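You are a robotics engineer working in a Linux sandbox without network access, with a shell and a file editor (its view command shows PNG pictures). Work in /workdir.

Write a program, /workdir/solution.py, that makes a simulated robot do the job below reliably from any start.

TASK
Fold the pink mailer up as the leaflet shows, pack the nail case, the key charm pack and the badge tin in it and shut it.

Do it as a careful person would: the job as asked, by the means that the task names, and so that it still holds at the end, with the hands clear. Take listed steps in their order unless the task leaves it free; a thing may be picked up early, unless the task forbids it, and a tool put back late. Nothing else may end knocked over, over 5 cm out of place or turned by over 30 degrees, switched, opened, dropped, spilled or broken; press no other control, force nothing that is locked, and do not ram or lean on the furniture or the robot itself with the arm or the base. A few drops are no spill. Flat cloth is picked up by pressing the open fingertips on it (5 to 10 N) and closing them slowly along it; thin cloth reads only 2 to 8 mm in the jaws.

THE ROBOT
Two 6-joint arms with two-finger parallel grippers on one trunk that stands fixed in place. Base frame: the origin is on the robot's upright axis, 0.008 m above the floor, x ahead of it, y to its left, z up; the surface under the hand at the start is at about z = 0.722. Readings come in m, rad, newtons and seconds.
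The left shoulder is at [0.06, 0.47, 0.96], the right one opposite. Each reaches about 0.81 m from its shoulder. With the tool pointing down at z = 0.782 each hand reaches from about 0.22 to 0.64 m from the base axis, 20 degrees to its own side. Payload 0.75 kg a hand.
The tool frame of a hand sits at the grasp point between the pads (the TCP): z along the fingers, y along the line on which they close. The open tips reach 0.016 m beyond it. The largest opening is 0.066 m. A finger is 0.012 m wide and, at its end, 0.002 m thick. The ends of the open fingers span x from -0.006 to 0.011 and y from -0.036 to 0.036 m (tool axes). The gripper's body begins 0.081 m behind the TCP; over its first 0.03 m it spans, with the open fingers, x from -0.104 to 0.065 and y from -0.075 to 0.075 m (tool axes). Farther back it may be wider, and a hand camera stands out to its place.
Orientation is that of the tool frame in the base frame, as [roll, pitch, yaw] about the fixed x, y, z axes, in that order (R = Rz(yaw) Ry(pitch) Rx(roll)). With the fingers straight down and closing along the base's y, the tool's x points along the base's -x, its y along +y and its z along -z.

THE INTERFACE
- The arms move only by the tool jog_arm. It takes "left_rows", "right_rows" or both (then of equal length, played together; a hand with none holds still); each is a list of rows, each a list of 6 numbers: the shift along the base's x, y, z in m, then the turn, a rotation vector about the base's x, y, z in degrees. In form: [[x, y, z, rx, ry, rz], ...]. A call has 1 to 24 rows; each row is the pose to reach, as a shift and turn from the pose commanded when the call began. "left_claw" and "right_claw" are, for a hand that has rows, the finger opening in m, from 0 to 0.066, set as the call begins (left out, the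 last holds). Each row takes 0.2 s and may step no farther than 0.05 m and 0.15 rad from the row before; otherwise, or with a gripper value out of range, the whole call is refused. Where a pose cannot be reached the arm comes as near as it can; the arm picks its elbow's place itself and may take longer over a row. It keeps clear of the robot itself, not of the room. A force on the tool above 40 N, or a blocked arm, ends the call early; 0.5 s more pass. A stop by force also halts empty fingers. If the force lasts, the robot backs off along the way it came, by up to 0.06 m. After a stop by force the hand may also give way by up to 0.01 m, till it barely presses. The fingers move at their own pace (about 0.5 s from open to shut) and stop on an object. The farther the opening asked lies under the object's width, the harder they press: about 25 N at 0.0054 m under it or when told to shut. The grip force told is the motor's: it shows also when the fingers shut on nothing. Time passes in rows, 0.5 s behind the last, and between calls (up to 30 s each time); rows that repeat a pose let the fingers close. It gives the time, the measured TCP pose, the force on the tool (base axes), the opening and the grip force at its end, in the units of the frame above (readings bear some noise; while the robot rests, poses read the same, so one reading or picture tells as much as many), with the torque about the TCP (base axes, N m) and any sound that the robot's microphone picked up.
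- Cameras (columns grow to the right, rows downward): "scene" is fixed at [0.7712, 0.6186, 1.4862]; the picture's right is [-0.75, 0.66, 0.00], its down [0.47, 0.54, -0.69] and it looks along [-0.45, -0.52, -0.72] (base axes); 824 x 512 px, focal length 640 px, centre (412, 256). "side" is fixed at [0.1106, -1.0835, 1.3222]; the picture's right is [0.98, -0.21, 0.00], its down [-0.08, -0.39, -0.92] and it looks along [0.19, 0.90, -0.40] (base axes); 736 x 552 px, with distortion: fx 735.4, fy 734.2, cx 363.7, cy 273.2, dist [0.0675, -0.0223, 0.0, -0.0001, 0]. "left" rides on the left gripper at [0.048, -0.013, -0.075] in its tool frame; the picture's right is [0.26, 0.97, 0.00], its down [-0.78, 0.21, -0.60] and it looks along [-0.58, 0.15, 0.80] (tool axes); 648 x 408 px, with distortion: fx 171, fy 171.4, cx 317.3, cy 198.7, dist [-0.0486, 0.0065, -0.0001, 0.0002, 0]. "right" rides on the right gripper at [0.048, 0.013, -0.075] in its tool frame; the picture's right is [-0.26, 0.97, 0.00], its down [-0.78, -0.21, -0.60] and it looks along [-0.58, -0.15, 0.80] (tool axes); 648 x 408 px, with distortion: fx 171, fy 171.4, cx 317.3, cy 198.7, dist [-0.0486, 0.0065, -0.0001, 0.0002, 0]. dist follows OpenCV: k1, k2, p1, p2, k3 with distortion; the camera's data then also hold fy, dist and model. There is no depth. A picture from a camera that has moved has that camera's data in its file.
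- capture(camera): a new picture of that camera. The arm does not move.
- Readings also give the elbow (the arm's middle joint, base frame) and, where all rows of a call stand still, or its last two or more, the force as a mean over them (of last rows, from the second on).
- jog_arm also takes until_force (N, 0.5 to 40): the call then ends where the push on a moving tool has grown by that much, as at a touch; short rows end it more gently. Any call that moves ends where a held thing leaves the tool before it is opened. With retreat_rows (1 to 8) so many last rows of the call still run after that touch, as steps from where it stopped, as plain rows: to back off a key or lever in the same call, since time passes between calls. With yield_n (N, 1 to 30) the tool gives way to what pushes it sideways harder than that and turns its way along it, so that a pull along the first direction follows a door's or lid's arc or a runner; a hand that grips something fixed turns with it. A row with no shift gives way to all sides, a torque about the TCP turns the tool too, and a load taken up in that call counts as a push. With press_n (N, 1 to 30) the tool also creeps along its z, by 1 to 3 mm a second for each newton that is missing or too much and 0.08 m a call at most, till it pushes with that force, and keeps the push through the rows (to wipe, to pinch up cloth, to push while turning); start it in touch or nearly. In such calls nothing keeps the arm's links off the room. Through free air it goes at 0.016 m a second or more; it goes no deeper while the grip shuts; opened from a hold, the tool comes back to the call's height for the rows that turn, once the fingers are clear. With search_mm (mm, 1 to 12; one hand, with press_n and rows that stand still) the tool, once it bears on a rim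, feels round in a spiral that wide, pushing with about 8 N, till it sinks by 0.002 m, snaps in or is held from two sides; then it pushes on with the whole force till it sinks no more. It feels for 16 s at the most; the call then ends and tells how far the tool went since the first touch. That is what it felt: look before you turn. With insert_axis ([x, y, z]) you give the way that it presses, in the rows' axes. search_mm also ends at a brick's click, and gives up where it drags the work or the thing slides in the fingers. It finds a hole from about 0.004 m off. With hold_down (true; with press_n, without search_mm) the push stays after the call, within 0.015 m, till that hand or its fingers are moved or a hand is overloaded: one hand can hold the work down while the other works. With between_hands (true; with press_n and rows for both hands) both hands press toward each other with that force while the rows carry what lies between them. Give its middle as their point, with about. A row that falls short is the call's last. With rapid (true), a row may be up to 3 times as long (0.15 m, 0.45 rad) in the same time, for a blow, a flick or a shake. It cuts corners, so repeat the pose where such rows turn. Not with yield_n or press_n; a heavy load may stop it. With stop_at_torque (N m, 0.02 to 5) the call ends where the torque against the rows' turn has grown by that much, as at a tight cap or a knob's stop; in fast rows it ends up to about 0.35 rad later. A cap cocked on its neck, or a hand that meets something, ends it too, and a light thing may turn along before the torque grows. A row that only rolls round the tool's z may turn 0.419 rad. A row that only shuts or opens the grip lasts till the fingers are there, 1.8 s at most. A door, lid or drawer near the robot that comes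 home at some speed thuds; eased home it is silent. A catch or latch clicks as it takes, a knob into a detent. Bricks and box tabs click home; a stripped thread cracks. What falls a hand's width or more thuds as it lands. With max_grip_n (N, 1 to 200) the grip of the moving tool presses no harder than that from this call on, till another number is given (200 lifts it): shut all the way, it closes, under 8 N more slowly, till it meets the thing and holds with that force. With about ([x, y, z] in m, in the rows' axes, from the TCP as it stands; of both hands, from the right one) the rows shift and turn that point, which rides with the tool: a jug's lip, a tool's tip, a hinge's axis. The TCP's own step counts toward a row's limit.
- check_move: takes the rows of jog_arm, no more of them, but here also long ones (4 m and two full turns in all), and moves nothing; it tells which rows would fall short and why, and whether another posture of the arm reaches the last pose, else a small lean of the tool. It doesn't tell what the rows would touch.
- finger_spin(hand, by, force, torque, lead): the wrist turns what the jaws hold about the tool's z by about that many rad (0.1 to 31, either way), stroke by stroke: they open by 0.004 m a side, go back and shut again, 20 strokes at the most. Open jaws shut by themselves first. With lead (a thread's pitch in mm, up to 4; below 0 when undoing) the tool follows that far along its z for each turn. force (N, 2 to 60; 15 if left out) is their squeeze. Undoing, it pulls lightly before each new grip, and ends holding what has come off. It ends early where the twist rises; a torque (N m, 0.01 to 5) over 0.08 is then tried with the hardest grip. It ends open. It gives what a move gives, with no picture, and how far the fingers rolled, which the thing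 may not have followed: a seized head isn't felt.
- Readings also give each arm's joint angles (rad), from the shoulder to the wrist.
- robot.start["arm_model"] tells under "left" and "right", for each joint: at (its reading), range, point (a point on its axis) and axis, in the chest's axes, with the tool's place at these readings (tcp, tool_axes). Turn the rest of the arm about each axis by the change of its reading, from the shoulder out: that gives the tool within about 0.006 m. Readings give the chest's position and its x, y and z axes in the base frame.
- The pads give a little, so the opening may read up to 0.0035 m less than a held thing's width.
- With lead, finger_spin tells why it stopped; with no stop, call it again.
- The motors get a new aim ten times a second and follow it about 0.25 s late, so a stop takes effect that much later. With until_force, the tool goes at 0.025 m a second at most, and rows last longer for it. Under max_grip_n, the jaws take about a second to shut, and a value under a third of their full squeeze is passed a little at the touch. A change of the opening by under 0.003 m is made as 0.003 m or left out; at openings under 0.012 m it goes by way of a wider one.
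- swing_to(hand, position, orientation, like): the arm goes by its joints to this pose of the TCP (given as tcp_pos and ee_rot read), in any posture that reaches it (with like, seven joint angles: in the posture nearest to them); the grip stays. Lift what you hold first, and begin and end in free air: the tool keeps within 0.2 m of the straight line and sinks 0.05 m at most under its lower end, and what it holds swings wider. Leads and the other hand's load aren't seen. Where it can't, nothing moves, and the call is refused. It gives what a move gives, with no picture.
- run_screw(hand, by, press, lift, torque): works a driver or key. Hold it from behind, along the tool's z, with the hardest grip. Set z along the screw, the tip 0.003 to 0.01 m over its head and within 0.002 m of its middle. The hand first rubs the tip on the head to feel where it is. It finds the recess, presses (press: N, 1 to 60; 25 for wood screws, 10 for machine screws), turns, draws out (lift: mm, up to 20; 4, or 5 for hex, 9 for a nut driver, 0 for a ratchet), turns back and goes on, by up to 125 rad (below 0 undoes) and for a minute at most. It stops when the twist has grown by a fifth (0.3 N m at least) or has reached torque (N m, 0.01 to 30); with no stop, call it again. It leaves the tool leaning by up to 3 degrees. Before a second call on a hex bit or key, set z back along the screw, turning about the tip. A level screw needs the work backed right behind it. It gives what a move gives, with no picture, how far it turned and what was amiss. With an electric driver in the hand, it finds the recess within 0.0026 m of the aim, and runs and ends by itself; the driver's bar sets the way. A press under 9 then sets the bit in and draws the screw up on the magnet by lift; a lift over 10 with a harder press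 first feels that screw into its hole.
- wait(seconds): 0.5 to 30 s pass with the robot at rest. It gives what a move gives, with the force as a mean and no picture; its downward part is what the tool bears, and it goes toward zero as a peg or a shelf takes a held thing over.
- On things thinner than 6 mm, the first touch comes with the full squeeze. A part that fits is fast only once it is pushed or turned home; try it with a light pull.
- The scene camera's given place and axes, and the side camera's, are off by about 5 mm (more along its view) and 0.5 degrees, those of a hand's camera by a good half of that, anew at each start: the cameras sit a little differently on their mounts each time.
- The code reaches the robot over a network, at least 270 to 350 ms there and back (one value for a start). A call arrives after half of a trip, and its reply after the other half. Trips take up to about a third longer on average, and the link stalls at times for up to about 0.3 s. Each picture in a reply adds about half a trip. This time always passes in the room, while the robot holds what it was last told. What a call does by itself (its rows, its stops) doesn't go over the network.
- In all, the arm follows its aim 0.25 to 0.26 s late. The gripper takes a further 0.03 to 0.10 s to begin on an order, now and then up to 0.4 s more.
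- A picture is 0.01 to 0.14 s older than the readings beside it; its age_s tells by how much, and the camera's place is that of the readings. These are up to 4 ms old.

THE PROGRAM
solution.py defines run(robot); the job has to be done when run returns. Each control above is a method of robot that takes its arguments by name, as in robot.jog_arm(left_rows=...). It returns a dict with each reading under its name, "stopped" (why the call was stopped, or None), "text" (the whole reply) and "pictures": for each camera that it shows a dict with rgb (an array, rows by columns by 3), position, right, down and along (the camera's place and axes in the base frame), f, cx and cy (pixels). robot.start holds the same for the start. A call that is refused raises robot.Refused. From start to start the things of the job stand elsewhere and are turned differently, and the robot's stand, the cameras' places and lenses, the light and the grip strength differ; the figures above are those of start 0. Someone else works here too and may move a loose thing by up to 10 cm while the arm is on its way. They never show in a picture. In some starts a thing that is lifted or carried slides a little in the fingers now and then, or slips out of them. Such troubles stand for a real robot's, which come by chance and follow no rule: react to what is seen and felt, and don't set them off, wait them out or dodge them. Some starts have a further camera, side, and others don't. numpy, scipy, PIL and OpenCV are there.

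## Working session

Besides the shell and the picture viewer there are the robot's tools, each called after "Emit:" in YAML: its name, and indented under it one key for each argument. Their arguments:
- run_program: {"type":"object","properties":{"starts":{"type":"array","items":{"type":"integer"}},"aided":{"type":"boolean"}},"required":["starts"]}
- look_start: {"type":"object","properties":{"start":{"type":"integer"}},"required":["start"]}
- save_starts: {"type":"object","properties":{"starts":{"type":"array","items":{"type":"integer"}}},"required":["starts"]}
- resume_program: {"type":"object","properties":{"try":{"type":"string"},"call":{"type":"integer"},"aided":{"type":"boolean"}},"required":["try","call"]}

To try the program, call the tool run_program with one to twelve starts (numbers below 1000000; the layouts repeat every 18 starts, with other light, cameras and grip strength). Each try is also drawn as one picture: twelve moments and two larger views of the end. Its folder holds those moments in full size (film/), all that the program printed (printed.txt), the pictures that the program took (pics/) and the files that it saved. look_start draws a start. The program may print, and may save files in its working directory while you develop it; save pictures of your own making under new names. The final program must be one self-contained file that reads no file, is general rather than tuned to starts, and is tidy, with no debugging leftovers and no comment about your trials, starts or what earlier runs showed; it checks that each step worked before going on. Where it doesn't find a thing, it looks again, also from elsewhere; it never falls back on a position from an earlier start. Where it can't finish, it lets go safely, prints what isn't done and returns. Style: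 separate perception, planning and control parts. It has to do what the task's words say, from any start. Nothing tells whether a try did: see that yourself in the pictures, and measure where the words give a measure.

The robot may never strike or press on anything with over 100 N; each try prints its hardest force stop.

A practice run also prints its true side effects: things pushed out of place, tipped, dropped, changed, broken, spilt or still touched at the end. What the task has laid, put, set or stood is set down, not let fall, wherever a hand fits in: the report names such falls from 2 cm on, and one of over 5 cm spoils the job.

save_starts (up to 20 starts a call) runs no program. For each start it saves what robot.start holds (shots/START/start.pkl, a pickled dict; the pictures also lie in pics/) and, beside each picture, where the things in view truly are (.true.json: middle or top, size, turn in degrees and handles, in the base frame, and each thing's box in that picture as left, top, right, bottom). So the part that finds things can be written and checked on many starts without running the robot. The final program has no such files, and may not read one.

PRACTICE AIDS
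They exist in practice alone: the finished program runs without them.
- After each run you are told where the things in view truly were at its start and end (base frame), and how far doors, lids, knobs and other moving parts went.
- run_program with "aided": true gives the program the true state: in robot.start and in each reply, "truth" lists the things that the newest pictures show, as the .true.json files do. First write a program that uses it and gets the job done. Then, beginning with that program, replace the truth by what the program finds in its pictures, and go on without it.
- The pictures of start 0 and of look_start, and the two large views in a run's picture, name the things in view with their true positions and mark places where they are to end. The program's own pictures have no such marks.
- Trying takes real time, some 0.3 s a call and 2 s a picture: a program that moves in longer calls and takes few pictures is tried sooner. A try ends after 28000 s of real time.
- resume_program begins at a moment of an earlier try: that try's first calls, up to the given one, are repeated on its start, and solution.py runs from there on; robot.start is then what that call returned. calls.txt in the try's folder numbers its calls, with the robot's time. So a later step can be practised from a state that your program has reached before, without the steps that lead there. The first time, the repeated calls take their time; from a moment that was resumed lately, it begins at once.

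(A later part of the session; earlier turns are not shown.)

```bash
# ----------------------------------------------------------------------------
# The job
# ----------------------------------------------------------------------------

class Job(Opening, Folding, Packing, Closing):

    def steps(self):
        """The whole job, in the leaflet's order: (what it does, method, arguments)."""
        return [("find the mailer", self.calibrate, 5),
                ("make room for it", self.clear_table),
                ("lay it square", self.square_blank),
                ("measure the arms against it", self.calibrate),
                ("see that it still lies square", self.square_blank),
                ("raise the back wall", self.raise_back_wall),
                ("raise the front wall", self.raise_front_wall),
                *((f"lift the {hand} side's edge", self.start_side, hand) for hand in HANDS),
                *((f"fold the {hand} ears in", self.fold_ears, hand) for hand in HANDS),
                *((f"roll the {hand} side over and lock it", self.roll_side, hand) for hand in HANDS[::-1]),
                *((f"pack the {name}", self.pack, name) for name in THINGS),
                *((f"bend the lid's {hand} flaps", self.fold_lid_flaps, hand) for hand in HANDS),
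                ("shut the lid", self.shut)]

    def attempt(self, what, step, *arguments):
        """Tries a step, letting go and beginning it anew after each trouble; gives whether it worked."""
        for _ in range(4):
            try:
                step(*arguments)
                return True
            except Trouble as trouble:
                print(f"Could not {what}: {trouble}.")
                if self.frame:
                    self.let_go()
        return False


def run(robot):
    job = Job(Rig(robot))
    steps = job.steps()
    for number, step in enumerate(steps):
        if not job.attempt(*step):
            print("Not done: " + "; ".join(what for what, *_ in steps[number:]) + ".")
            return
    print("The mailer is folded, packed and shut.")
EOF
cat > /tmp/p6.py <<'EOF'
exec(open('/workdir/dev/ed.py').read())
sub('60','''        for hand in sorted(HANDS, key=lambda hand: SIDE[hand] * self.frame.origin[1])[1:]:
            self.survey(hand)
''','''        self.survey(HANDS[int(self.frame.origin[1] > 0)])
''')
sub('10','import contextlib\n','import collections\nimport contextlib\n')
sub('30','''        return q if inside and q[2] > 0.36 and abs(q[4]) > 0.12 and not meets_platform(self.hand, q) else None
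''','''        inside = inside and q[2] > 0.36 and abs(q[4]) > 0.12 and not meets_platform(self.hand, q)
        return q if inside or abs(q - self.aim).max() < 0.02 else None
''')
sub('30','''        self.note(self.robot.swing_to(hand=hand, position=command[0].tolist(), orientation=angles.tolist(), **posture))
        arm.take_over()
''','''        self.call(self.robot.swing_to, hand=hand, position=command[0].tolist(), orientation=angles.tolist(), **posture)
        arm.take_over()
''')
sub('30','''        try:
            self.note(self.robot.jog_arm(**options))
        except self.robot.Refused as refusal:
            raise Trouble(f"a move was refused: {refusal}") from refusal
''','''        self.call(self.robot.jog_arm, **options)
''')
sub('30','self.note(self.robot.wait(seconds=seconds))','self.call(self.robot.wait, seconds=seconds)')
put('30','''
    def call(self, control, **arguments):
        try:
            self.note(control(**arguments))
        except self.robot.Refused as refusal:
            raise Trouble(f"a move was refused: {refusal}") from refusal
''',after='note')
sub('40','''other.heading - self.heading))

def unit''','''other.heading - self.heading))


def unit''')
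sub('40','''PINK_OVER_TABLE = np.array([0.46, 0.17])
''','''PINK_OVER_TABLE = np.array([0.46, 0.17])
Fit = collections.namedtuple("Fit", "merit support agreement frame folds")
''')
sub('40','''def fit_mailer(view, frame, folds, spans, pivot, searches=((), (24, 12, 6, 3))):
    """The mailer's frame and folds as one picture shows them, truest at the pivot; None if it doesn't fit.
''','''def fit_mailer(view, frame, folds, spans, pivot, guesses, searches):
    """The mailer's frame and folds as one picture shows them, truest at the pivot.
''')
sub('40','''    for steps in searches:
        start, angles = outline.climb(frame, folds, steps)[0], dict(folds)
''','''    for guess, steps in itertools.product(guesses, searches):
        start, angles = outline.climb(guess, folds, steps)[0], dict(folds)
''')
sub('10','import re\n','import itertools\nimport re\n')
sub('40','''        fits.append((support, outline.agreement(*found), *found))
    return max(fits, key=lambda fit: fit[0] * fit[1] ** 4)
''','''        agreement = outline.agreement(*found)
        fits.append(Fit(support * agreement ** 4, support, agreement, *found))
    return max(fits, key=lambda fit: fit.merit)


def follow_mailer(view, frame, folds, spans):
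    """Fits the mailer where it was; unless it clearly is still there, also all round that place."""
    fit = fit_mailer(view, frame, folds, spans, frame.origin, [frame], ((), (24, 12, 6, 3)))
    if fit.merit < 140 or frame.distance(fit.frame) > 25:
        guesses = [frame.moved(rz(way) @ U * 70, turn) for way in range(0, 360, 60) for turn in (-15, 15)]
        other = fit_mailer(view, frame, folds, spans, frame.origin, guesses, [(24, 12, 6, 3)])
        if other.merit > 1.1 * fit.merit:
            return other
    return fit
''')
put('40','''
def things_in_tray(view, frame):
    """name -> frame, within the tray's frame, of the things that lie in it, on its base or on each other."""
    found = {}
    for name in THINGS:
        fits = [find_thing(view, name, frame.origin[2] + (CARD + raised) * MM) for raised in (0, 9, 18)]
        score, thing = max(((score * trust, thing) for (score, thing), trust in zip(fits, (1, 0.93, 0.93))),
                           key=lambda fit: fit[0])
        if score > 0.16 and np.all(abs(frame.local(thing.origin)[:2]) < (BASE_U, BASE_V)):
            found[name] = Frame(frame.local(thing.origin) * MM, thing.heading - frame.heading)
    return found
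''',after='find_thing')
sub('50','PACKING_LEAN = 15\n','''# How far a hand that takes a thing leans along it and tips across it.
PACKING_SLANT = (15, 0)
TRAY_SLANTS = [(15, tip) for tip in (0, -7, 7, -13, 13)]
ANY_SLANT = TRAY_SLANTS + [(lean, 0) for lean in (0, -15, 28, -28)]
''')
put('50','''
def thing_grip(thing, height=7, slant=PACKING_SLANT):
    """The jaws across the short side of a thing with this frame."""
    lean, tip = slant
    return thing.pose((6 * sin(lean), 0, height), rx(tip) @ ry(-lean) @ rz(180) @ DOWN)


def berth_grip(frame, name, packed):
    """The grip on a thing at its place in the tray.

    Beside a side wall it is tipped, so that the fingers clear that wall. The tin goes midway between the
    other two, and the fingertips stay just above them.
    """
    v, outward = BERTHS[name], np.round(BERTHS[name] / 55)
    neighbours = sorted((corners(other, packed[other])[:, 1] for other in packed if other != name), key=np.mean)
    if not outward and len(neighbours) == 2:
        v = np.clip((neighbours[0].max() + neighbours[1].min()) / 2, -20, 20)
    berth = frame.moved((3, v, CARD))
    grip = thing_grip(berth, GRIP_HEIGHTS[name] + (0 if outward else 4))
    return tipped(grip, berth.world(-V * outward * THINGS[name][1] / 2), berth.axes @ U * outward * 18)


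def corners(name, lying):
    return lying.origin[:2] / MM + thing_outline(name, lying.heading)


def lies_clear(name, lying):
    """Whether a thing lies on the tray's base and leaves room for the wings and the tuck."""
    u, v = corners(name, lying).T
    return lying.origin[2] < (CARD + 12) * MM and u.min() > 4 - BASE_U and abs(v).max() < LID_V


def side_wall_roll(side, angles):
    """The inner fingertip on the inner wall; the other one comes down behind the outer wall: (pose, opening)."""
    roll = angles[1] + angles[2]
    place = on_panel("left inner", side_folds(*angles), -23, INNER_V + np.interp(roll, (60, 100), (46, 51)), 2)
    lean = np.interp(roll, (100, 155), (16, -5))
    width = min(OPEN, (BASE_V + 2 - place[1]) / cos(lean)) if roll > 100 and angles[0] >= 90 else OPEN
    return side.pose(place, leaning(lean, -5), -V, width / 2), width


def side_wall_squeeze(side, lean):
    """The shut jaws astride a side wall that is rolled over, low down."""
    return side.pose(np.array([-23, BASE_V - 3.5 - 25 * sin(lean + 5), 16]), leaning(lean, -5), -V)
''')
open('/workdir/src/50_plan.py','a').write('\n')
s=open('/workdir/dev/devlib.py').read()
s=s.replace("""        if l.startswith(s.skip): return
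""","""        if isinstance(l,Fit): s.fit=tuple(l[1:3]);return
        if l.startswith(s.skip): return
""")
s=s.replace("""f"{l[4:].replace(' ','')}:{'q%.0f/w%.1f'%max((b.squeeze,b.width) for b in s.rig.arms.values() if b.push.any())} \"""","""f"{l[4:].replace(' ','')}:{max((b.squeeze,b.width) for b in s.rig.arms.values() if b.push.any())[1]:.0f} \"""")
a=s.index('    def survey(s');b=s.index('    def ck(')
s=s[:a]+'''    def survey(s,*a,**k):
        if getattr(s,'trail',''): print('PRY',s.trail);s.trail=''
        try: return Job.survey(s,*a,**k)
        finally: print(s.seen('survey '+a[0][0],s.fit),s.state())
    def trim(s,*a,**k):
        try: return Job.trim(s,*a,**k)
        finally: print(s.seen('trim '+a[0][0],s.fit))
    def let_go(s):
        print('LETGO',s.rig.robot.n,*[f'{x.name}' for x in traceback.extract_tb(sys.exc_info()[2])][1:],s.state());Job.let_go(s)
'''+s[b:]
s=s.replace('import pickle, os,','import sys, pickle, os,').replace("skip=();","skip=();fit=None;")
s=s.replace("if abs(s.folds[n]-a)>4)","if abs(s.folds[n]-a)>6)")
s=s.replace("""            step(*args);j.done=i+1;print('STEP',i,name,f"t{j.rig.reply['time_s']:.0f}",j.state(full=True),'call',j.rig.robot.n);j.ck(str(i))
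            if 'pack' in name or 'square' in name: items(j)
""","""            if not j.attempt(name,step,*args): print('EXC gave up',name,j.state(full=True));return
            j.done=i+1;print('STEP',i,name,f"t{j.rig.reply['time_s']:.0f}",j.state(full=True),'call',j.rig.robot.n);j.ck(str(i))
            if 'pack' in name: items(j)
""")
s=s.replace("print('NOTE',s.n,extra)","print('NOTE',s.n,str(extra).replace('; the commanded pose is now the measured one',''))")
open('/workdir/dev/devlib.py','w').write(s)
EOF
python3 /tmp/p6.py; cat > dev/e20.py <<'EOF'
def main(spy):
    j=begin(spy);j.skip=('wall g','tuck g','back ear g','lid 0','lid -','lid 1','lid 2','lid 8','lid 3','lid 4','lid 5','lowered');go(j)
EOF
cat > dev/s <<'EOF'
#!/bin/bash
# short summary of the newest run (or run $1)
cd /workdir; n=${1:-$(ls runs | tail -1 | cut -c1-3)}; for d in runs/${n}_*; do echo "== $d: $(grep '^STEP' $d/out.txt | tail -1 | sed -E 's/ (bw|fw|[lr](be|fe|ow|wt|iw))=[0-9-]+//g')"; grep -E '^(EXC|Could|LETGO)' $d/out.txt | sed 's/; the commanded pose is now the measured one//' | cut -c1-200; grep ITEMS $d/out.txt | tail -1 | sed -E 's/ seen [^;]*//g'; done
EOF
chmod +x dev/s; dev/build.sh dev/e20.py; python3 -m pyflakes solution.py 2>/dev/null | head
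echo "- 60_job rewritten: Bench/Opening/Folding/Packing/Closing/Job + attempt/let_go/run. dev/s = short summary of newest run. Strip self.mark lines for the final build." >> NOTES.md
```

```text
(no output)
```

```bash
cd /workdir && ls -la . src dev | head -120 && wc -l src/*.py && cat dev/build.sh
```

```text
.:
total 148
drwxr-xr-x 10 agent agent  4096 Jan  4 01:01 .
drwxr-xr-x 22 root  root   4096 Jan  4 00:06 ..
drwxr-xr-x  2 agent agent  4096 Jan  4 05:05 __pycache__
drwxr-xr-x  2 agent agent  4096 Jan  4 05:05 dev
drwxr-xr-x  2 agent agent  4096 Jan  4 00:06 pics
drwxr-xr-x 55 agent agent  4096 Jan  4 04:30 runs
drwxr-xr-x 20 agent agent  4096 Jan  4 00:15 shots
-rw-r--r--  1 agent agent 99703 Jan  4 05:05 solution.py
drwxr-xr-x  2 agent agent  4096 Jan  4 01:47 src
drwxr-xr-x  3 agent agent  4096 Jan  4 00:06 start0
drwxr-xr-x  2 agent agent  4096 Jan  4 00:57 view

dev:
total 228
drwxr-xr-x  2 agent agent 4096 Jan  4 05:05 .
drwxr-xr-x 10 agent agent 4096 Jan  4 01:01 ..
-rw-r--r--  1 agent agent  912 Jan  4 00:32 a1.py
-rw-r--r--  1 agent agent  611 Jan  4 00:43 a2.py
-rw-r--r--  1 agent agent 1359 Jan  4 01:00 a3.py
-rw-r--r--  1 agent agent  619 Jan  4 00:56 a4.py
-rw-r--r--  1 agent agent 1709 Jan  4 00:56 a5.py
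-rw-r--r--  1 agent agent  991 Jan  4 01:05 a6.py
-rwxr-xr-x  1 agent agent  262 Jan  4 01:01 build.sh
-rw-r--r--  1 agent agent 1654 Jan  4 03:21 cl.py
-rw-r--r--  1 agent agent 1832 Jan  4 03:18 cmdest.py
-rw-r--r--  1 agent agent 5862 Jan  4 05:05 devlib.py
-rw-r--r--  1 agent agent 2346 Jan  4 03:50 dry.py
-rw-r--r--  1 agent agent  700 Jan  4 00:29 e1.py
-rw-r--r--  1 agent agent  180 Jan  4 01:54 e10.py
-rw-r--r--  1 agent agent 1458 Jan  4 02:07 e11.py
-rw-r--r--  1 agent agent  357 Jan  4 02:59 e12.py
-rw-r--r--  1 agent agent  446 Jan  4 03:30 e13.py
-rw-r--r--  1 agent agent 1019 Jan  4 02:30 e14.py
-rw-r--r--  1 agent agent  569 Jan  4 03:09 e15.py
-rw-r--r--  1 agent agent  455 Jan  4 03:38 e16.py
-rw-r--r--  1 agent agent 1184 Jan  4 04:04 e17.py
-rw-r--r--  1 agent agent  285 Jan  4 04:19 e18.py
-rw-r--r--  1 agent agent 1185 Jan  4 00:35 e2.py
-rw-r--r--  1 agent agent  152 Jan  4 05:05 e20.py
-rw-r--r--  1 agent agent 1067 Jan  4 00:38 e3.py
-rw-r--r--  1 agent agent  979 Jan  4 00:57 e4.py
-rw-r--r--  1 agent agent 1284 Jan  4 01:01 e5.py
-rw-r--r--  1 agent agent 1841 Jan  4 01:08 e6.py
-rw-r--r--  1 agent agent 2295 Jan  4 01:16 e7.py
-rw-r--r--  1 agent agent 2285 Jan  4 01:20 e8.py
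-rw-r--r--  1 agent agent 2526 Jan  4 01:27 e9.py
-rw-r--r--  1 agent agent 1267 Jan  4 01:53 ed.py
-rw-r--r--  1 agent agent 3401 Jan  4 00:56 flatfit.py
-rw-r--r--  1 agent agent 1870 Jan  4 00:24 geo.py
-rw-r--r--  1 agent agent 1072 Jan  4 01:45 handview.py
-rw-r--r--  1 agent agent 1239 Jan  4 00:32 kin.py
-rw-r--r--  1 agent agent  711 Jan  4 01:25 lg.py
-rw-r--r--  1 agent agent 4576 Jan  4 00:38 lib0.py
-rw-r--r--  1 agent agent 1137 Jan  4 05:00 ll.py
-rw-r--r--  1 agent agent  908 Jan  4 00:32 mont.py
-rwxr-xr-x  1 agent agent  141 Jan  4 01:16 o
-rw-r--r--  1 agent agent 1300 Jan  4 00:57 ortho.py
-rw-r--r--  1 agent agent  511 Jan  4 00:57 ortho2.py
-rw-r--r--  1 agent agent  542 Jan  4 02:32 pf.py
-rw-r--r--  1 agent agent 2556 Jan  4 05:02 pre.py
-rwxr-xr-x  1 agent agent  422 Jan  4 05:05 s
-rw-r--r--  1 agent agent  993 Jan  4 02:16 s1.py
-rw-r--r--  1 agent agent  539 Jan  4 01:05 showlog.py
-rw-r--r--  1 agent agent 9152 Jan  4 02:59 sim.py
-rw-r--r--  1 agent agent  822 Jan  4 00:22 survey.py
-rw-r--r--  1 agent agent 2900 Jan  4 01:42 tipfit.py
-rw-r--r--  1 agent agent  838 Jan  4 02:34 tr.py

src:
total 108
drwxr-xr-x  2 agent agent  4096 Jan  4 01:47 .
drwxr-xr-x 10 agent agent  4096 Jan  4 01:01 ..
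-rw-r--r--  1 agent agent  3764 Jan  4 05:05 10_kin.py
-rw-r--r--  1 agent agent  5499 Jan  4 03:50 20_model.py
-rw-r--r--  1 agent agent 11560 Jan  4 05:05 30_control.py
-rw-r--r--  1 agent agent 23365 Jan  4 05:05 40_vision.py
-rw-r--r--  1 agent agent 11768 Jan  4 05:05 50_plan.py
-rw-r--r--  1 agent agent 37733 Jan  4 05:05 60_job.py
  120 src/10_kin.py
  123 src/20_model.py
  260 src/30_control.py
  467 src/40_vision.py
  253 src/50_plan.py
  767 src/60_job.py
 1990 total
#!/bin/bash
# build.sh [experiment.py [checkpoint.pkl]]
cd /workdir
cat src/*.py > solution.py
if [ -n "$1" ]; then cat dev/devlib.py $1 >> solution.py; fi
if [ -n "$2" ]; then echo "STATE='$(base64 -w0 $2)'" >> solution.py; fi
python3 -m py_compile solution.py
```

```bash
cd /workdir && cat src/60_job.py | head -520
```

```text
# ----------------------------------------------------------------------------
# Control: finding, holding and moving the mailer and the things
# ----------------------------------------------------------------------------

OTHER = {"left": "right", "right": "left"}
TABLE_GUESS = 0.728


def require(condition, complaint):
    if not condition:
        raise Trouble(complaint)


class Bench:
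    """What the robot knows of the work, and the handling that all steps share."""

    def __init__(self, rig):
        self.rig = rig
        self.frame = None
        self.height = TABLE_GUESS
        self.folds = dict.fromkeys(CREASES, 0.0)
        self.pink = {}
        self.table = {}
        self.nearest = {}
        self.packed = {}
        self.holder = None
        self.load = None

    def side(self, hand):
        return Side(self.frame, hand)

    def station(self, hand, x, y, heading):
        """A place on the table, given for the left hand's work and mirrored for the right one's."""
        return Frame((x, y * SIDE[hand], self.height), heading * SIDE[hand])

    def rest_pose(self, hand, ahead=-25):
        side = Side(Frame(self.frame.origin, np.clip(self.frame.heading, -8, 8)), hand)
        return side.pose((ahead, 195, 235), leaning(8), U)

    def mark(self, label):
        pass

    def look(self, camera):
        view = self.rig.look(camera)
        view.table, view.pink = self.table[camera], self.pink[camera]
        return view

    def survey(self, hand, spans=None, ahead=-25):
        """Looks from the hand's own side where the mailer is and how its flaps stand."""
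        rig = self.rig
        for _ in range(3):
            rig.travel({hand: self.rest_pose(hand, ahead)}, {hand: OPEN}, dwell=1)
            if rig[hand].adrift:
                rig.anchor(hand)
            fit = follow_mailer(self.look(hand), self.frame, self.folds, spans or {})
            self.mark(fit)
            require(fit.support > 100 and fit.agreement > 0.72, "the mailer does not look as it should")
            jump = self.frame.distance(fit.frame)
            self.frame, self.folds = Frame(np.r_[fit.frame.origin[:2], self.height], fit.frame.heading), fit.folds
            if jump < 40:
                return

    def trim(self, hand):
        """Corrects the mailer's place for a hand that is close to its work; gives the picture."""
        view = self.look(hand)
        fit = fit_mailer(view, self.frame, self.folds, {}, self.rig[hand].pose[0], [self.frame], ((), (8, 4)))
        self.mark(fit)
        require(fit.support > 25 and fit.agreement > 0.72 and self.frame.distance(fit.frame) < 30, "the mailer has moved")
        self.frame = fit.frame
        return view

    def spot(self, view, name, floor=0):
        score, thing = find_thing(view, name, self.height + floor * MM)
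        return thing if score > 0.24 else None

    def approach(self, hand, pose, claw, back=0, up=0):
        """Comes from the hand's own side to a pose that lies back and up from the given one."""
        near = backed_off(pose, back, up)
        over = (np.r_[near[0][:2], max(near[0][2], self.height + 0.1)], pose[1])
        if self.rig[hand].adrift:
            self.rig.anchor(hand)
        self.rig.travel({hand: [(self.rest_pose(hand)[0], pose[1]), over, near]}, {hand: claw}, dwell=1)

    def leave(self, hand, back=0, up=0, claw=None):
        """Lets go and goes back to the hand's own side."""
        arm = self.rig[hand]
        if arm.push.any():
            self.rig.press({hand: 0})
        if claw is not None:
            self.rig.claw(hand, claw)
        near = backed_off(arm.aimed, back, up)
        over = (np.r_[near[0][:2], max(near[0][2], self.height + 0.1)], near[1])
        self.rig.move({hand: [near, over, (self.rest_pose(hand)[0], near[1])]})

    def pinch(self, hand, what, widths=(0.8, 5)):
        self.rig.claw(hand, 0)
        self.mark(what + " gripped")
        self.feel(hand, what, widths)

    def feel(self, hand, what, widths=(0.8, 14)):
        require(widths[0] < self.rig[hand].width < widths[1], f"the {what} is not in the {hand} hand's fingers")

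    def hold_down(self, hand, pose, width=OPEN, force=18):
        """Sets the fingertips on the flat card and keeps pressing."""
        self.approach(hand, pose, width, back=50)
        self.rig.move({hand: backed_off(pose, up=6)})
        self.rig.move({hand: pose}, 0.02)
        self.rig.press({hand: force})

    def slide(self, goal, hands=HANDS):
        """Takes the mailer along to a new place with the hands that hold it."""
        frames = self.frame.way_to(goal)
        self.rig.move({hand: carried(self.rig[hand].aimed, self.frame, frames) for hand in hands}, 0.05, 0.3)
        self.frame = goal

    def hold(self, hand, station):
        """Takes the mailer by a standing wall, slides it to the station and keeps it down."""
        self.release()
        self.survey(hand)
        rig, side = self.rig, self.side(hand)
        rolled = self.folds["left outer"] > 75
        grip = ridge_grip(side) if rolled else front_wall_grip(side, self.folds["front"])
        self.approach(hand, grip, 34, back=15, up=27)
        rig.move({hand: grip}, 0.06)
        self.pinch(hand, "wall", (6, 13) if rolled else (0.8, 6))
        self.holder = hand, {"back": 15, "up": 35} if rolled else {"back": 50}
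        if not rolled:
            self.folds["front"] = 90
            rig.move({hand: front_wall_grip(side, 90)}, 0.03)
        if self.frame.distance(station) > 6:
            self.slide(station, [hand])
        rig.press({hand: 8})

    def release(self):
        """Takes the hand off that holds the mailer."""
        if self.holder:
            (hand, way), self.holder = self.holder, None
            self.leave(hand, claw=30, **way)
            self.survey(hand)

    def steady_for(self, hand, spans=None):
        """Has the other hand hold the mailer, and this one look where it then lies."""
        other = OTHER[hand]
        if not (self.holder and self.holder[0] == other and self.rig[other].width > 0.8):
            self.hold(other, self.station(hand, 0.395, 0.005, 0 if self.packed else 3))
        self.survey(hand, spans)

    def set_down(self, grip, opening):
        """Lowers the thing in the fingers till it stands, and lets go."""
        rig, (hand, name, _) = self.rig, self.load
        rig.move({hand: grip}, 0.03, dwell=1)
        self.mark("lowered " + name)
        rig.move({}, claws={hand: THINGS[name][1] + opening}, max_grip_n=200, dwell=3)
        self.load = None
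        rig.move({hand: [backed_off(grip, 20), backed_off(grip, 75)]}, 0.06)

    def put_back(self):
        """Returns a thing that is still in the fingers to where it was taken."""
        (hand, name, grip), rig = self.load, self.rig
        self.feel(hand, name, (THINGS[name][1] - 6, OPEN - 3))
        place, tool = rig[hand].aimed
        height = max(place[2], grip[0][2] + (0.08 if self.folds["back"] > 45 else 0.03))
        rig.travel({hand: [(np.r_[place[:2], height], tool), (np.r_[grip[0][:2], height], grip[1]),
                           backed_off(grip, 14)]}, speed=0.12, holding=True)
        self.set_down(grip, 8)

    def let_go(self):
        """Frees both hands, wherever they are, and takes them back to their sides."""
        rig = self.rig
        if self.load:
            with contextlib.suppress(Trouble):
                self.put_back()
        for hand in sorted(HANDS, key=lambda hand: rig[hand].push.any()):
            rig[hand].take_over()
            with contextlib.suppress(Trouble):
                rig.claw(hand, max(rig[hand].width + 6, 28), max_grip_n=200)
            if abs(rig[hand].pose[0] - self.rest_pose(hand)[0]).max() > 0.03:
                for back, up in ((45, 15), (25, 25)):
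                    with contextlib.suppress(Trouble):
                        rig.move({hand: backed_off(rig[hand].aimed, back, up)}, 0.08)
            with contextlib.suppress(Trouble):
                self.leave(hand)
            with contextlib.suppress(Trouble):
                rig.bend_wrist(hand, 1)
                rig.travel({hand: self.rest_pose(hand)})
                rig.anchor(hand)
        self.holder = self.load = None


class Opening(Bench):
    """The steps on the flat blank."""

    def find_mailer(self):
        """Takes the hands aside and finds the flat blank in the pictures of all cameras."""
        rig = self.rig
        if not self.table:
            for name, picture in rig.robot.start["pictures"].items():
                self.table[name] = table_tint(View(picture, name), self.height)
                self.pink[name] = self.table[name] + PINK_OVER_TABLE
        for hand in HANDS:
            rig.anchor(hand)
        for y in (0.3, 0.18, 0.38):
            rig.travel({hand: (np.array([0.33, SIDE[hand] * y, 0.98]), DOWN) for hand in HANDS}, dwell=1)
            score, frame = find_blank([self.look(camera) for camera in self.table], self.height)
            if score > 0.6:
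                self.frame = frame
                rig.travel({hand: (np.array([0.33, SIDE[hand] * 0.36, 0.98]), DOWN) for hand in HANDS})
                return
        raise Trouble("the flat mailer is nowhere in sight")

    def calibrate(self, count=None):
        """Finds each arm's joint offsets and the blank's true place from pictures of its outline."""
        rig, fits, mounts = self.rig, [], dict.fromkeys(HANDS, (np.zeros(6), np.eye(6), 0))
        self.find_mailer()
        start = self.frame
        for hand in HANDS:
            side = Side(self.station(hand, 0.33, 0, 0), hand)
            for place, out, ahead, turn in CALIBRATION_VIEWS[:count]:
                rig.travel({hand: side.pose(place, leaning(out, ahead), rz(turn) @ V)}, {hand: OPEN}, dwell=2)
                view = self.look(hand)
                mounts[hand] = max(mounts[hand], fit_mount(view, rig[hand].width), key=lambda mount: mount[2])
                view.place, view.axes = carried((view.place, view.axes), self.frame, [start])[0]
                information, support = fit_camera_to_blank(view, start)
                if support > 60:
                    fits.append((view, information))
                    found, self.frame, errors = solve_calibration(fits, mounts, start)
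                    for arm, own in zip(rig.arms.values(), found):
                        arm.offset, arm.mount = own
            tints = [card_tint(view, start) for view, _ in fits if view.name == hand]
            rig.travel({hand: side.pose((0, 300, 235), leaning(8), U)})
            require(len(tints) >= 3, f"the {hand} camera does not make out the mailer's outline")
            self.pink[hand] = np.median(tints, axis=0)
        self.mark(f"calibrated {np.sort(errors)[[len(errors) // 2, -3, -2, -1]]} of {len(errors)}")
        require(np.percentile(errors, 75) < 9, "the pictures of the mailer do not agree")
        self.height = self.frame.origin[2]

    def drag(self, goal):
        """Drags the flat blank to the goal's place with one hand's fingertips."""
        goal = Frame(goal.origin, self.frame.heading)
        frames = [self.frame] + self.frame.way_to(goal)

        def touch(hand, turn):
            return self.side(hand).pose((20, 0, CARD + 1.5) + rz(turn) @ V * 30, rz(turn) @ leaning(22), rz(turn) @ U)

        def merit(way):
            return min(map(self.rig[way[0]].ease, carried(touch(*way), self.frame, frames)))

        hand, turn = max(((hand, turn) for hand in HANDS for turn in range(-180, 180, 15)), key=merit)
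        self.hold_down(hand, touch(hand, turn), force=12)
        self.slide(goal, [hand])
        self.leave(hand, up=40)
        self.survey(hand)

    def turn(self, goal):
        """Turns the flat blank to the goal under the fingertips of both hands."""
        frames = [self.frame] + self.frame.way_to(goal.moved((0, 0, 0), 3 * np.sign(goal.heading - self.frame.heading)))
        across = rz(-(self.frame.heading + goal.heading) / 2) @ V * 95
        paths = {hand: [flat_press(Side(Frame(frame.world(U * 25 + across * SIDE[hand]), 0), hand), 0, 0, 33)
                        for frame in frames] for hand in HANDS}
        for hand, path in paths.items():
            self.hold_down(hand, path[0], width=0, force=10)
        self.rig.move(paths, 0.04)
        self.frame = goal
        for hand in HANDS:
            self.leave(hand, up=40)
        self.survey("left")

    def flat_station(self):
        """Where the folding begins: before the robot, but not much nearer to the table's edge than the blank lies."""
        return self.station("left", np.clip(self.frame.origin[0] - 0.08, 0.325, 0.34), 0.01, 0)

    def square_blank(self):
        """Brings the flat blank before the robot, with its lid pointing away."""
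        self.survey(HANDS[int(self.frame.origin[1] > 0)])
        goal = self.flat_station()
        for _ in range(3):
            askew = abs(self.frame.heading) > 4
            if np.linalg.norm(self.frame.local(goal.origin)) > (60 if askew else 15):
                self.drag(goal)
            if abs(self.frame.heading) > 4:
                self.turn(goal)
        require(self.frame.distance(goal) < 30, "the flat mailer does not follow the fingers")


class Folding(Bench):
    """The steps that fold the tray."""

    def lever(self, hand, name, crease, outward, length, jaw, roll, goal, lean=0):
        """Turns a flat flap up by pinching it from its crease to its cut edge, till it rests at the goal angle."""
        rig, arm = self.rig, self.rig[hand]
        wide = min(OPEN, length + 6)

        def grip(width, turn):
            return lever(self.side(hand), crease - outward[:2] * min(rest / 3, 3), outward, jaw, width, turn, lean=lean)

        rest = max(0, self.folds[name])
        self.approach(hand, grip(wide, 0), wide, up=25)
        for _ in range(4):
            rest = max(0, self.folds[name])
            self.trim(hand)
            rig.move({hand: backed_off(grip(wide, 0), up=5)}, 0.05)
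            rig.move({hand: grip(wide, 0)}, 0.02)
            rig.press({hand: 18})
            span = length * cos(rest) - 1
            rig.move({hand: grip(span, 0.5)}, 0.005, claws={hand: 0}, max_grip_n=10, dwell=6)
            self.mark("pry C")
            for turn in np.linspace(0, roll, 5)[1:]:
                if arm.joints(grip(span, turn)) is None or arm.width < span - 9:
                    break
                rig.move({hand: grip(span, turn)}, turn_speed=0.25)
                self.mark(f"pry {turn:.0f}")
                if arm.width > span - 9:
                    self.folds[name] = max(rest, rest_angle(rest + turn) - 2)
            arm.push = np.zeros(3)
            rig.move({hand: backed_off(arm.aimed, up=4)}, 0.01, claws={hand: wide}, max_grip_n=200, dwell=1)
            rig.move({hand: [backed_off(arm.aimed, up=15), backed_off(grip(wide, 0), up=45)]})
            if self.folds[name] >= goal:
                return
        raise Trouble(f"the {name} flap would not lift")

    def grip_back_ear(self):
        """Brings the left hand's lower fingertip under the back ear's edge and pinches the ear."""
        rig, wall = self.rig, self.folds["back"]
        rig.bend_wrist("left", -1)
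        side = self.side("left")
        if wall < 15:
            path = [back_ear_grip(side, 0, ear, radius, 15) for ear, radius in ((2, 68), (2, 49), (15, 44), (28, 32))]
        else:
            path = [back_ear_grip(side, wall, max(0, self.folds["left back ear"]), radius, 4) for radius in (70, 40, 25)]
        rig.travel({"left": [backed_off(path[0], 40, 50), backed_off(path[0], up=10)]}, {"left": 30})
        rig.move({"left": path + [back_ear_grip(side, wall)]}, 0.04)
        self.pinch("left", "back ear")

    def raise_back_wall(self):
        """Takes the back wall by its ear and bends it far over, so that it springs back to upright."""
        rig, spans = self.rig, {"back": (0, 110), "left back ear": (-30, 60)}
        self.survey("left", spans)
        if self.folds["back"] < 15 and self.folds["left back ear"] < 13:
            self.lever("left", "left back ear", (84, EAR_V), V, 54.5, V, 44, 14, lean=-18)
            self.leave("left")
        low, station = self.folds["back"] < 60, self.station("left", 0.41, 0, 0)
        self.hold_down("right", flat_press(self.side("right"), *((0, 60) if low else (5, 178))))
        self.survey("left", spans)
        require(self.folds["back"] >= 15 or self.folds["left back ear"] > 9, "the back ear did not lift")
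        self.grip_back_ear()

        def turn(wall):
            rig.move({"left": [back_ear_grip(self.side("left"), a) for a in np.linspace(self.folds["back"], wall, 9)[1:]]},
                     turn_speed=0.4)
            self.folds["back"] = wall
            self.feel("left", "back ear")

        if low:
            turn(65)
            rig.press({"right": 5})
            self.slide(station)
            self.leave("right", back=70)
            self.hold_down("right", flat_press(self.side("right"), 5, 178))
        turn(110)
        turn(166)
        rig.wait(25)
        turn(83)
        rig.claw("left", 30)
        rig.move({"left": backed_off(rig["left"].aimed, 90, 20)})
        rig.bend_wrist("left", 1)
        self.leave("right", back=50)
        self.survey("left", {**spans, "right back ear": (-30, 10)})
        require(self.folds["back"] > 74, "the back wall does not stay up")

    def raise_front_wall(self):
        """Lifts the front wall's edge and pushes the wall far over, so that it springs back to nearly upright."""
        rig, spans = self.rig, {"front": (0, 110)}
        self.survey("right", spans)
        if self.folds["front"] < 11:
            self.lever("right", "front", (-BASE_U, 50), -U, WALL, U, 32, 11)
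        self.hold_down("right", flat_press(self.side("right"), 24, 115, 42), width=0)
        rest = self.folds["front"] - 1

        def push(wall, inward=0):
            side = self.side("left")
            return side.shifted(front_wall_push(side, wall), U * inward)

        self.approach("left", push(rest, -14), 56, up=25)
        self.trim("left")
        rig.move({"left": [push(rest, -14), push(rest, 3)] + [push(a, 3) for a in range(30, 61, 10) if a > rest]}, 0.04)
        rig.move({"left": [push(a) for a in np.linspace(70, 163, 9)]}, 0.06, dwell=5)
        self.mark("front 168")
        rig.move({"left": [push(a) for a in np.linspace(150, 70, 7)]}, 0.08)
        self.leave("left", up=40)
        self.leave("right", back=50)
        self.survey("left", spans)
        require(self.folds["front"] > 62, "the front wall does not stay up")

    def start_side(self, hand):
        """Lifts a side flap's edge off the table, so that it can be pinched later."""
        name = hand + " inner"
        self.survey(hand, {name: (0, 40)})
        if self.folds[name] < 14:
            self.lever(hand, name, (-10, INNER_V), V, 60.6, -V, 44, 16)
            self.survey(hand, {name: (0, 40)})
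        require(self.folds[name] > 12, "the side flap's edge did not lift")

    def fold_ear(self, hand, wall):
        """Pushes an ear in and pinches it against its wall, so that it stays square to it."""
        name, side = f"{hand} {wall} ear", self.side(hand)
        angles = np.linspace(min(self.folds[name], -6) - 22, 105, 11)
        path = [ear_push(side, wall, np.interp(a, (0, 50), (self.folds[wall], 84)), a) for a in angles]
        self.approach(hand, path[0], 46, back=45)
        self.rig.move({hand: path}, 0.08)
        upright = 87 if wall == "back" else self.folds[wall]
        for width, angle in ((32, upright - 6), (19, upright - 4), (9, upright), (22, upright)):
            self.rig.move({hand: ear_pinch(side, wall, angle, width)}, 0.06, claws={hand: width})
        wide = ear_pinch(side, wall, upright, 42)
        self.rig.move({hand: [wide, backed_off(wide, 100 if wall == "back" else 55)]}, 0.08, claws={hand: 46})
        self.folds[name] = rest_angle(168)

    def fold_ears(self, hand):
        self.steady_for(hand)
        for wall in ENDS:
            self.fold_ear(hand, wall)
        spans = {f"{hand} {wall} ear": (-20, 100) for wall in ENDS}
        self.survey(hand, spans, ahead=5)
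        require(all(self.folds[name] > 65 for name in spans), "an ear does not stay folded in")

    def curl_side(self, hand):
        """Lifts a side flap and bends its upper creases, so that it stays curled toward the tray."""
        rig, side, outer = self.rig, self.side(hand), self.folds[hand + " outer"]
        if outer < 10:
            grip = side_wall_grip(side, 0, 20)
            start = side.shifted(grip, (0, 30, 14))
        else:
            grip = side_wall_grip(side, outer, outer + 20)
            start = backed_off(grip, 33)
        self.approach(hand, start, 28, up=20)
        rig.move({hand: [start, grip]}, 0.06)
        self.pinch(hand, "side flap", (0.8, 14))
        states = (14, 42), (30, 52), (45, 62), (60, 70), (72, 76), (84, 80)
        rig.move({hand: [side_wall_grip(side, *state) for state in states if state[0] > outer]}, 0.07)
        self.feel(hand, "side flap")
        rig.claw(hand, 30)

        def press(*states, **options):
            rig.move({hand: [side_wall_press(side, state[:3], state[3]) for state in states]}, 0.06, **options)

        press((80, 0, 15, 46), (84, 0, 15, 17), claws={hand: 60})
        press((90, 10, 15, 17), (90, 40, 15, 17), (90, 65, 15, 17))
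        press((90, 85, 32, 17))
        self.folds.update({hand + " outer": 49, hand + " top": 38, hand + " inner": 22})
        press((90, 60, 17, 20), (75, 45, 17, 35), (60, 42, 17, 45), (42, 40, 17, 50))
        rig.move({hand: backed_off(rig[hand].aimed, 40)})
        self.survey(hand, {hand + " outer": (0, 70)})
        require(self.folds[hand + " outer"] > 30, "the side flap does not stay curled")

    def lock_side(self, hand):
        """Rolls the curled side flap over the ears, squeezes it flat and pushes its tabs into their slots."""
        rig, side = self.rig, self.side(hand)

        def roll(*states):
            poses, widths = zip(*(side_wall_roll(side, state) for state in states))
            rig.move({hand: list(poses)}, 0.06, claws={hand: widths[-1]})

        curl = [0, self.folds[hand + " top"] - 5, self.folds[hand + " inner"] - 8]
        states = np.maximum(curl, [(30, 40, 15), (45, 45, 17), (65, 48, 18), (82, 52, 20), (89, 60, 26), (90, 65, 33)])
        self.approach(hand, side_wall_roll(side, states[0])[0], OPEN)
        roll(*states[1:])
        self.folds.update({hand + " top": 62, hand + " inner": 54})
        for top, inner in ((70, 48), (72, 64), (72, 79), (70, 93)):
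            roll((90, top, inner))
        # Rocking the shut jaws lifts the tabs over the base where they catch on it.
        for leans in ((-9, -9, -9, -5, -1), (3, 5, -3, -11, -5), (3, 7, -3, -12, -5)):
            rig.move({hand: [side_wall_squeeze(side, lean) for lean in leans]}, 0.04, 0.2, claws={hand: 0}, dwell=3)
            self.mark("squeezed")
            if rig[hand].width < 13:
                break
        rig.move({hand: side_wall_squeeze(side, -5)}, 0.04, claws={hand: 0}, max_grip_n=9, dwell=1)
        rig.press({hand: 22})
        flat = rig[hand].width < 14
        self.mark("dragged down")
        rig.press({hand: 0})
        rig.claw(hand, 34, max_grip_n=200)
        ridge = side.pose((-12, BASE_V - 5, WALL + CARD), leaning(0, -5), -V)
        rig.move({hand: backed_off(ridge, up=14)})
        if flat:
            rig.claw(hand, 0)
            rig.move({hand: ridge}, 0.03)
            rig.press({hand: 15})
            self.folds.update({hand + " outer": 90, hand + " top": 85, hand + " inner": 95})
        self.leave(hand, up=60)

    def roll_side(self, hand):
        spans = {hand + " outer": (0, 92)}
        self.steady_for(hand, spans)
        if self.folds[hand + " top"] < 22:
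            self.curl_side(hand)
        if self.folds[hand + " outer"] < 75:
            self.lock_side(hand)
        self.survey(hand, spans)
        if self.folds[hand + " outer"] < 75:
            self.folds.update({hand + " top": 62, hand + " inner": 54})
            raise Trouble("the side wall's tabs did not take")
        self.folds.update({hand + " outer": 90, hand + " top": 85, hand + " inner": 95})


class Packing(Bench):
    """The steps that move the things."""

    def overlook(self, hand, lookout=LOOKOUTS[0]):
        self.rig.travel({hand: thing_grip(self.station(hand, *lookout, 40), 250)}, {hand: OPEN}, dwell=1)
        return self.look(hand)

    def seek(self, name):
        """Looks for a thing on the table, from one place after another: (the hand on its side, its frame)."""
        for lookout in LOOKOUTS:
            for hand in sorted(HANDS, key=lambda hand: hand != self.nearest.get(name)):
                thing = self.spot(self.overlook(hand, lookout), name) or self.spot(self.look("scene"), name)
                if lookout != LOOKOUTS[0]:
                    self.overlook(hand)
                if thing:
                    self.nearest[name] = HANDS[int(thing.origin[1] < 0)]
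                    return self.nearest[name], thing
```

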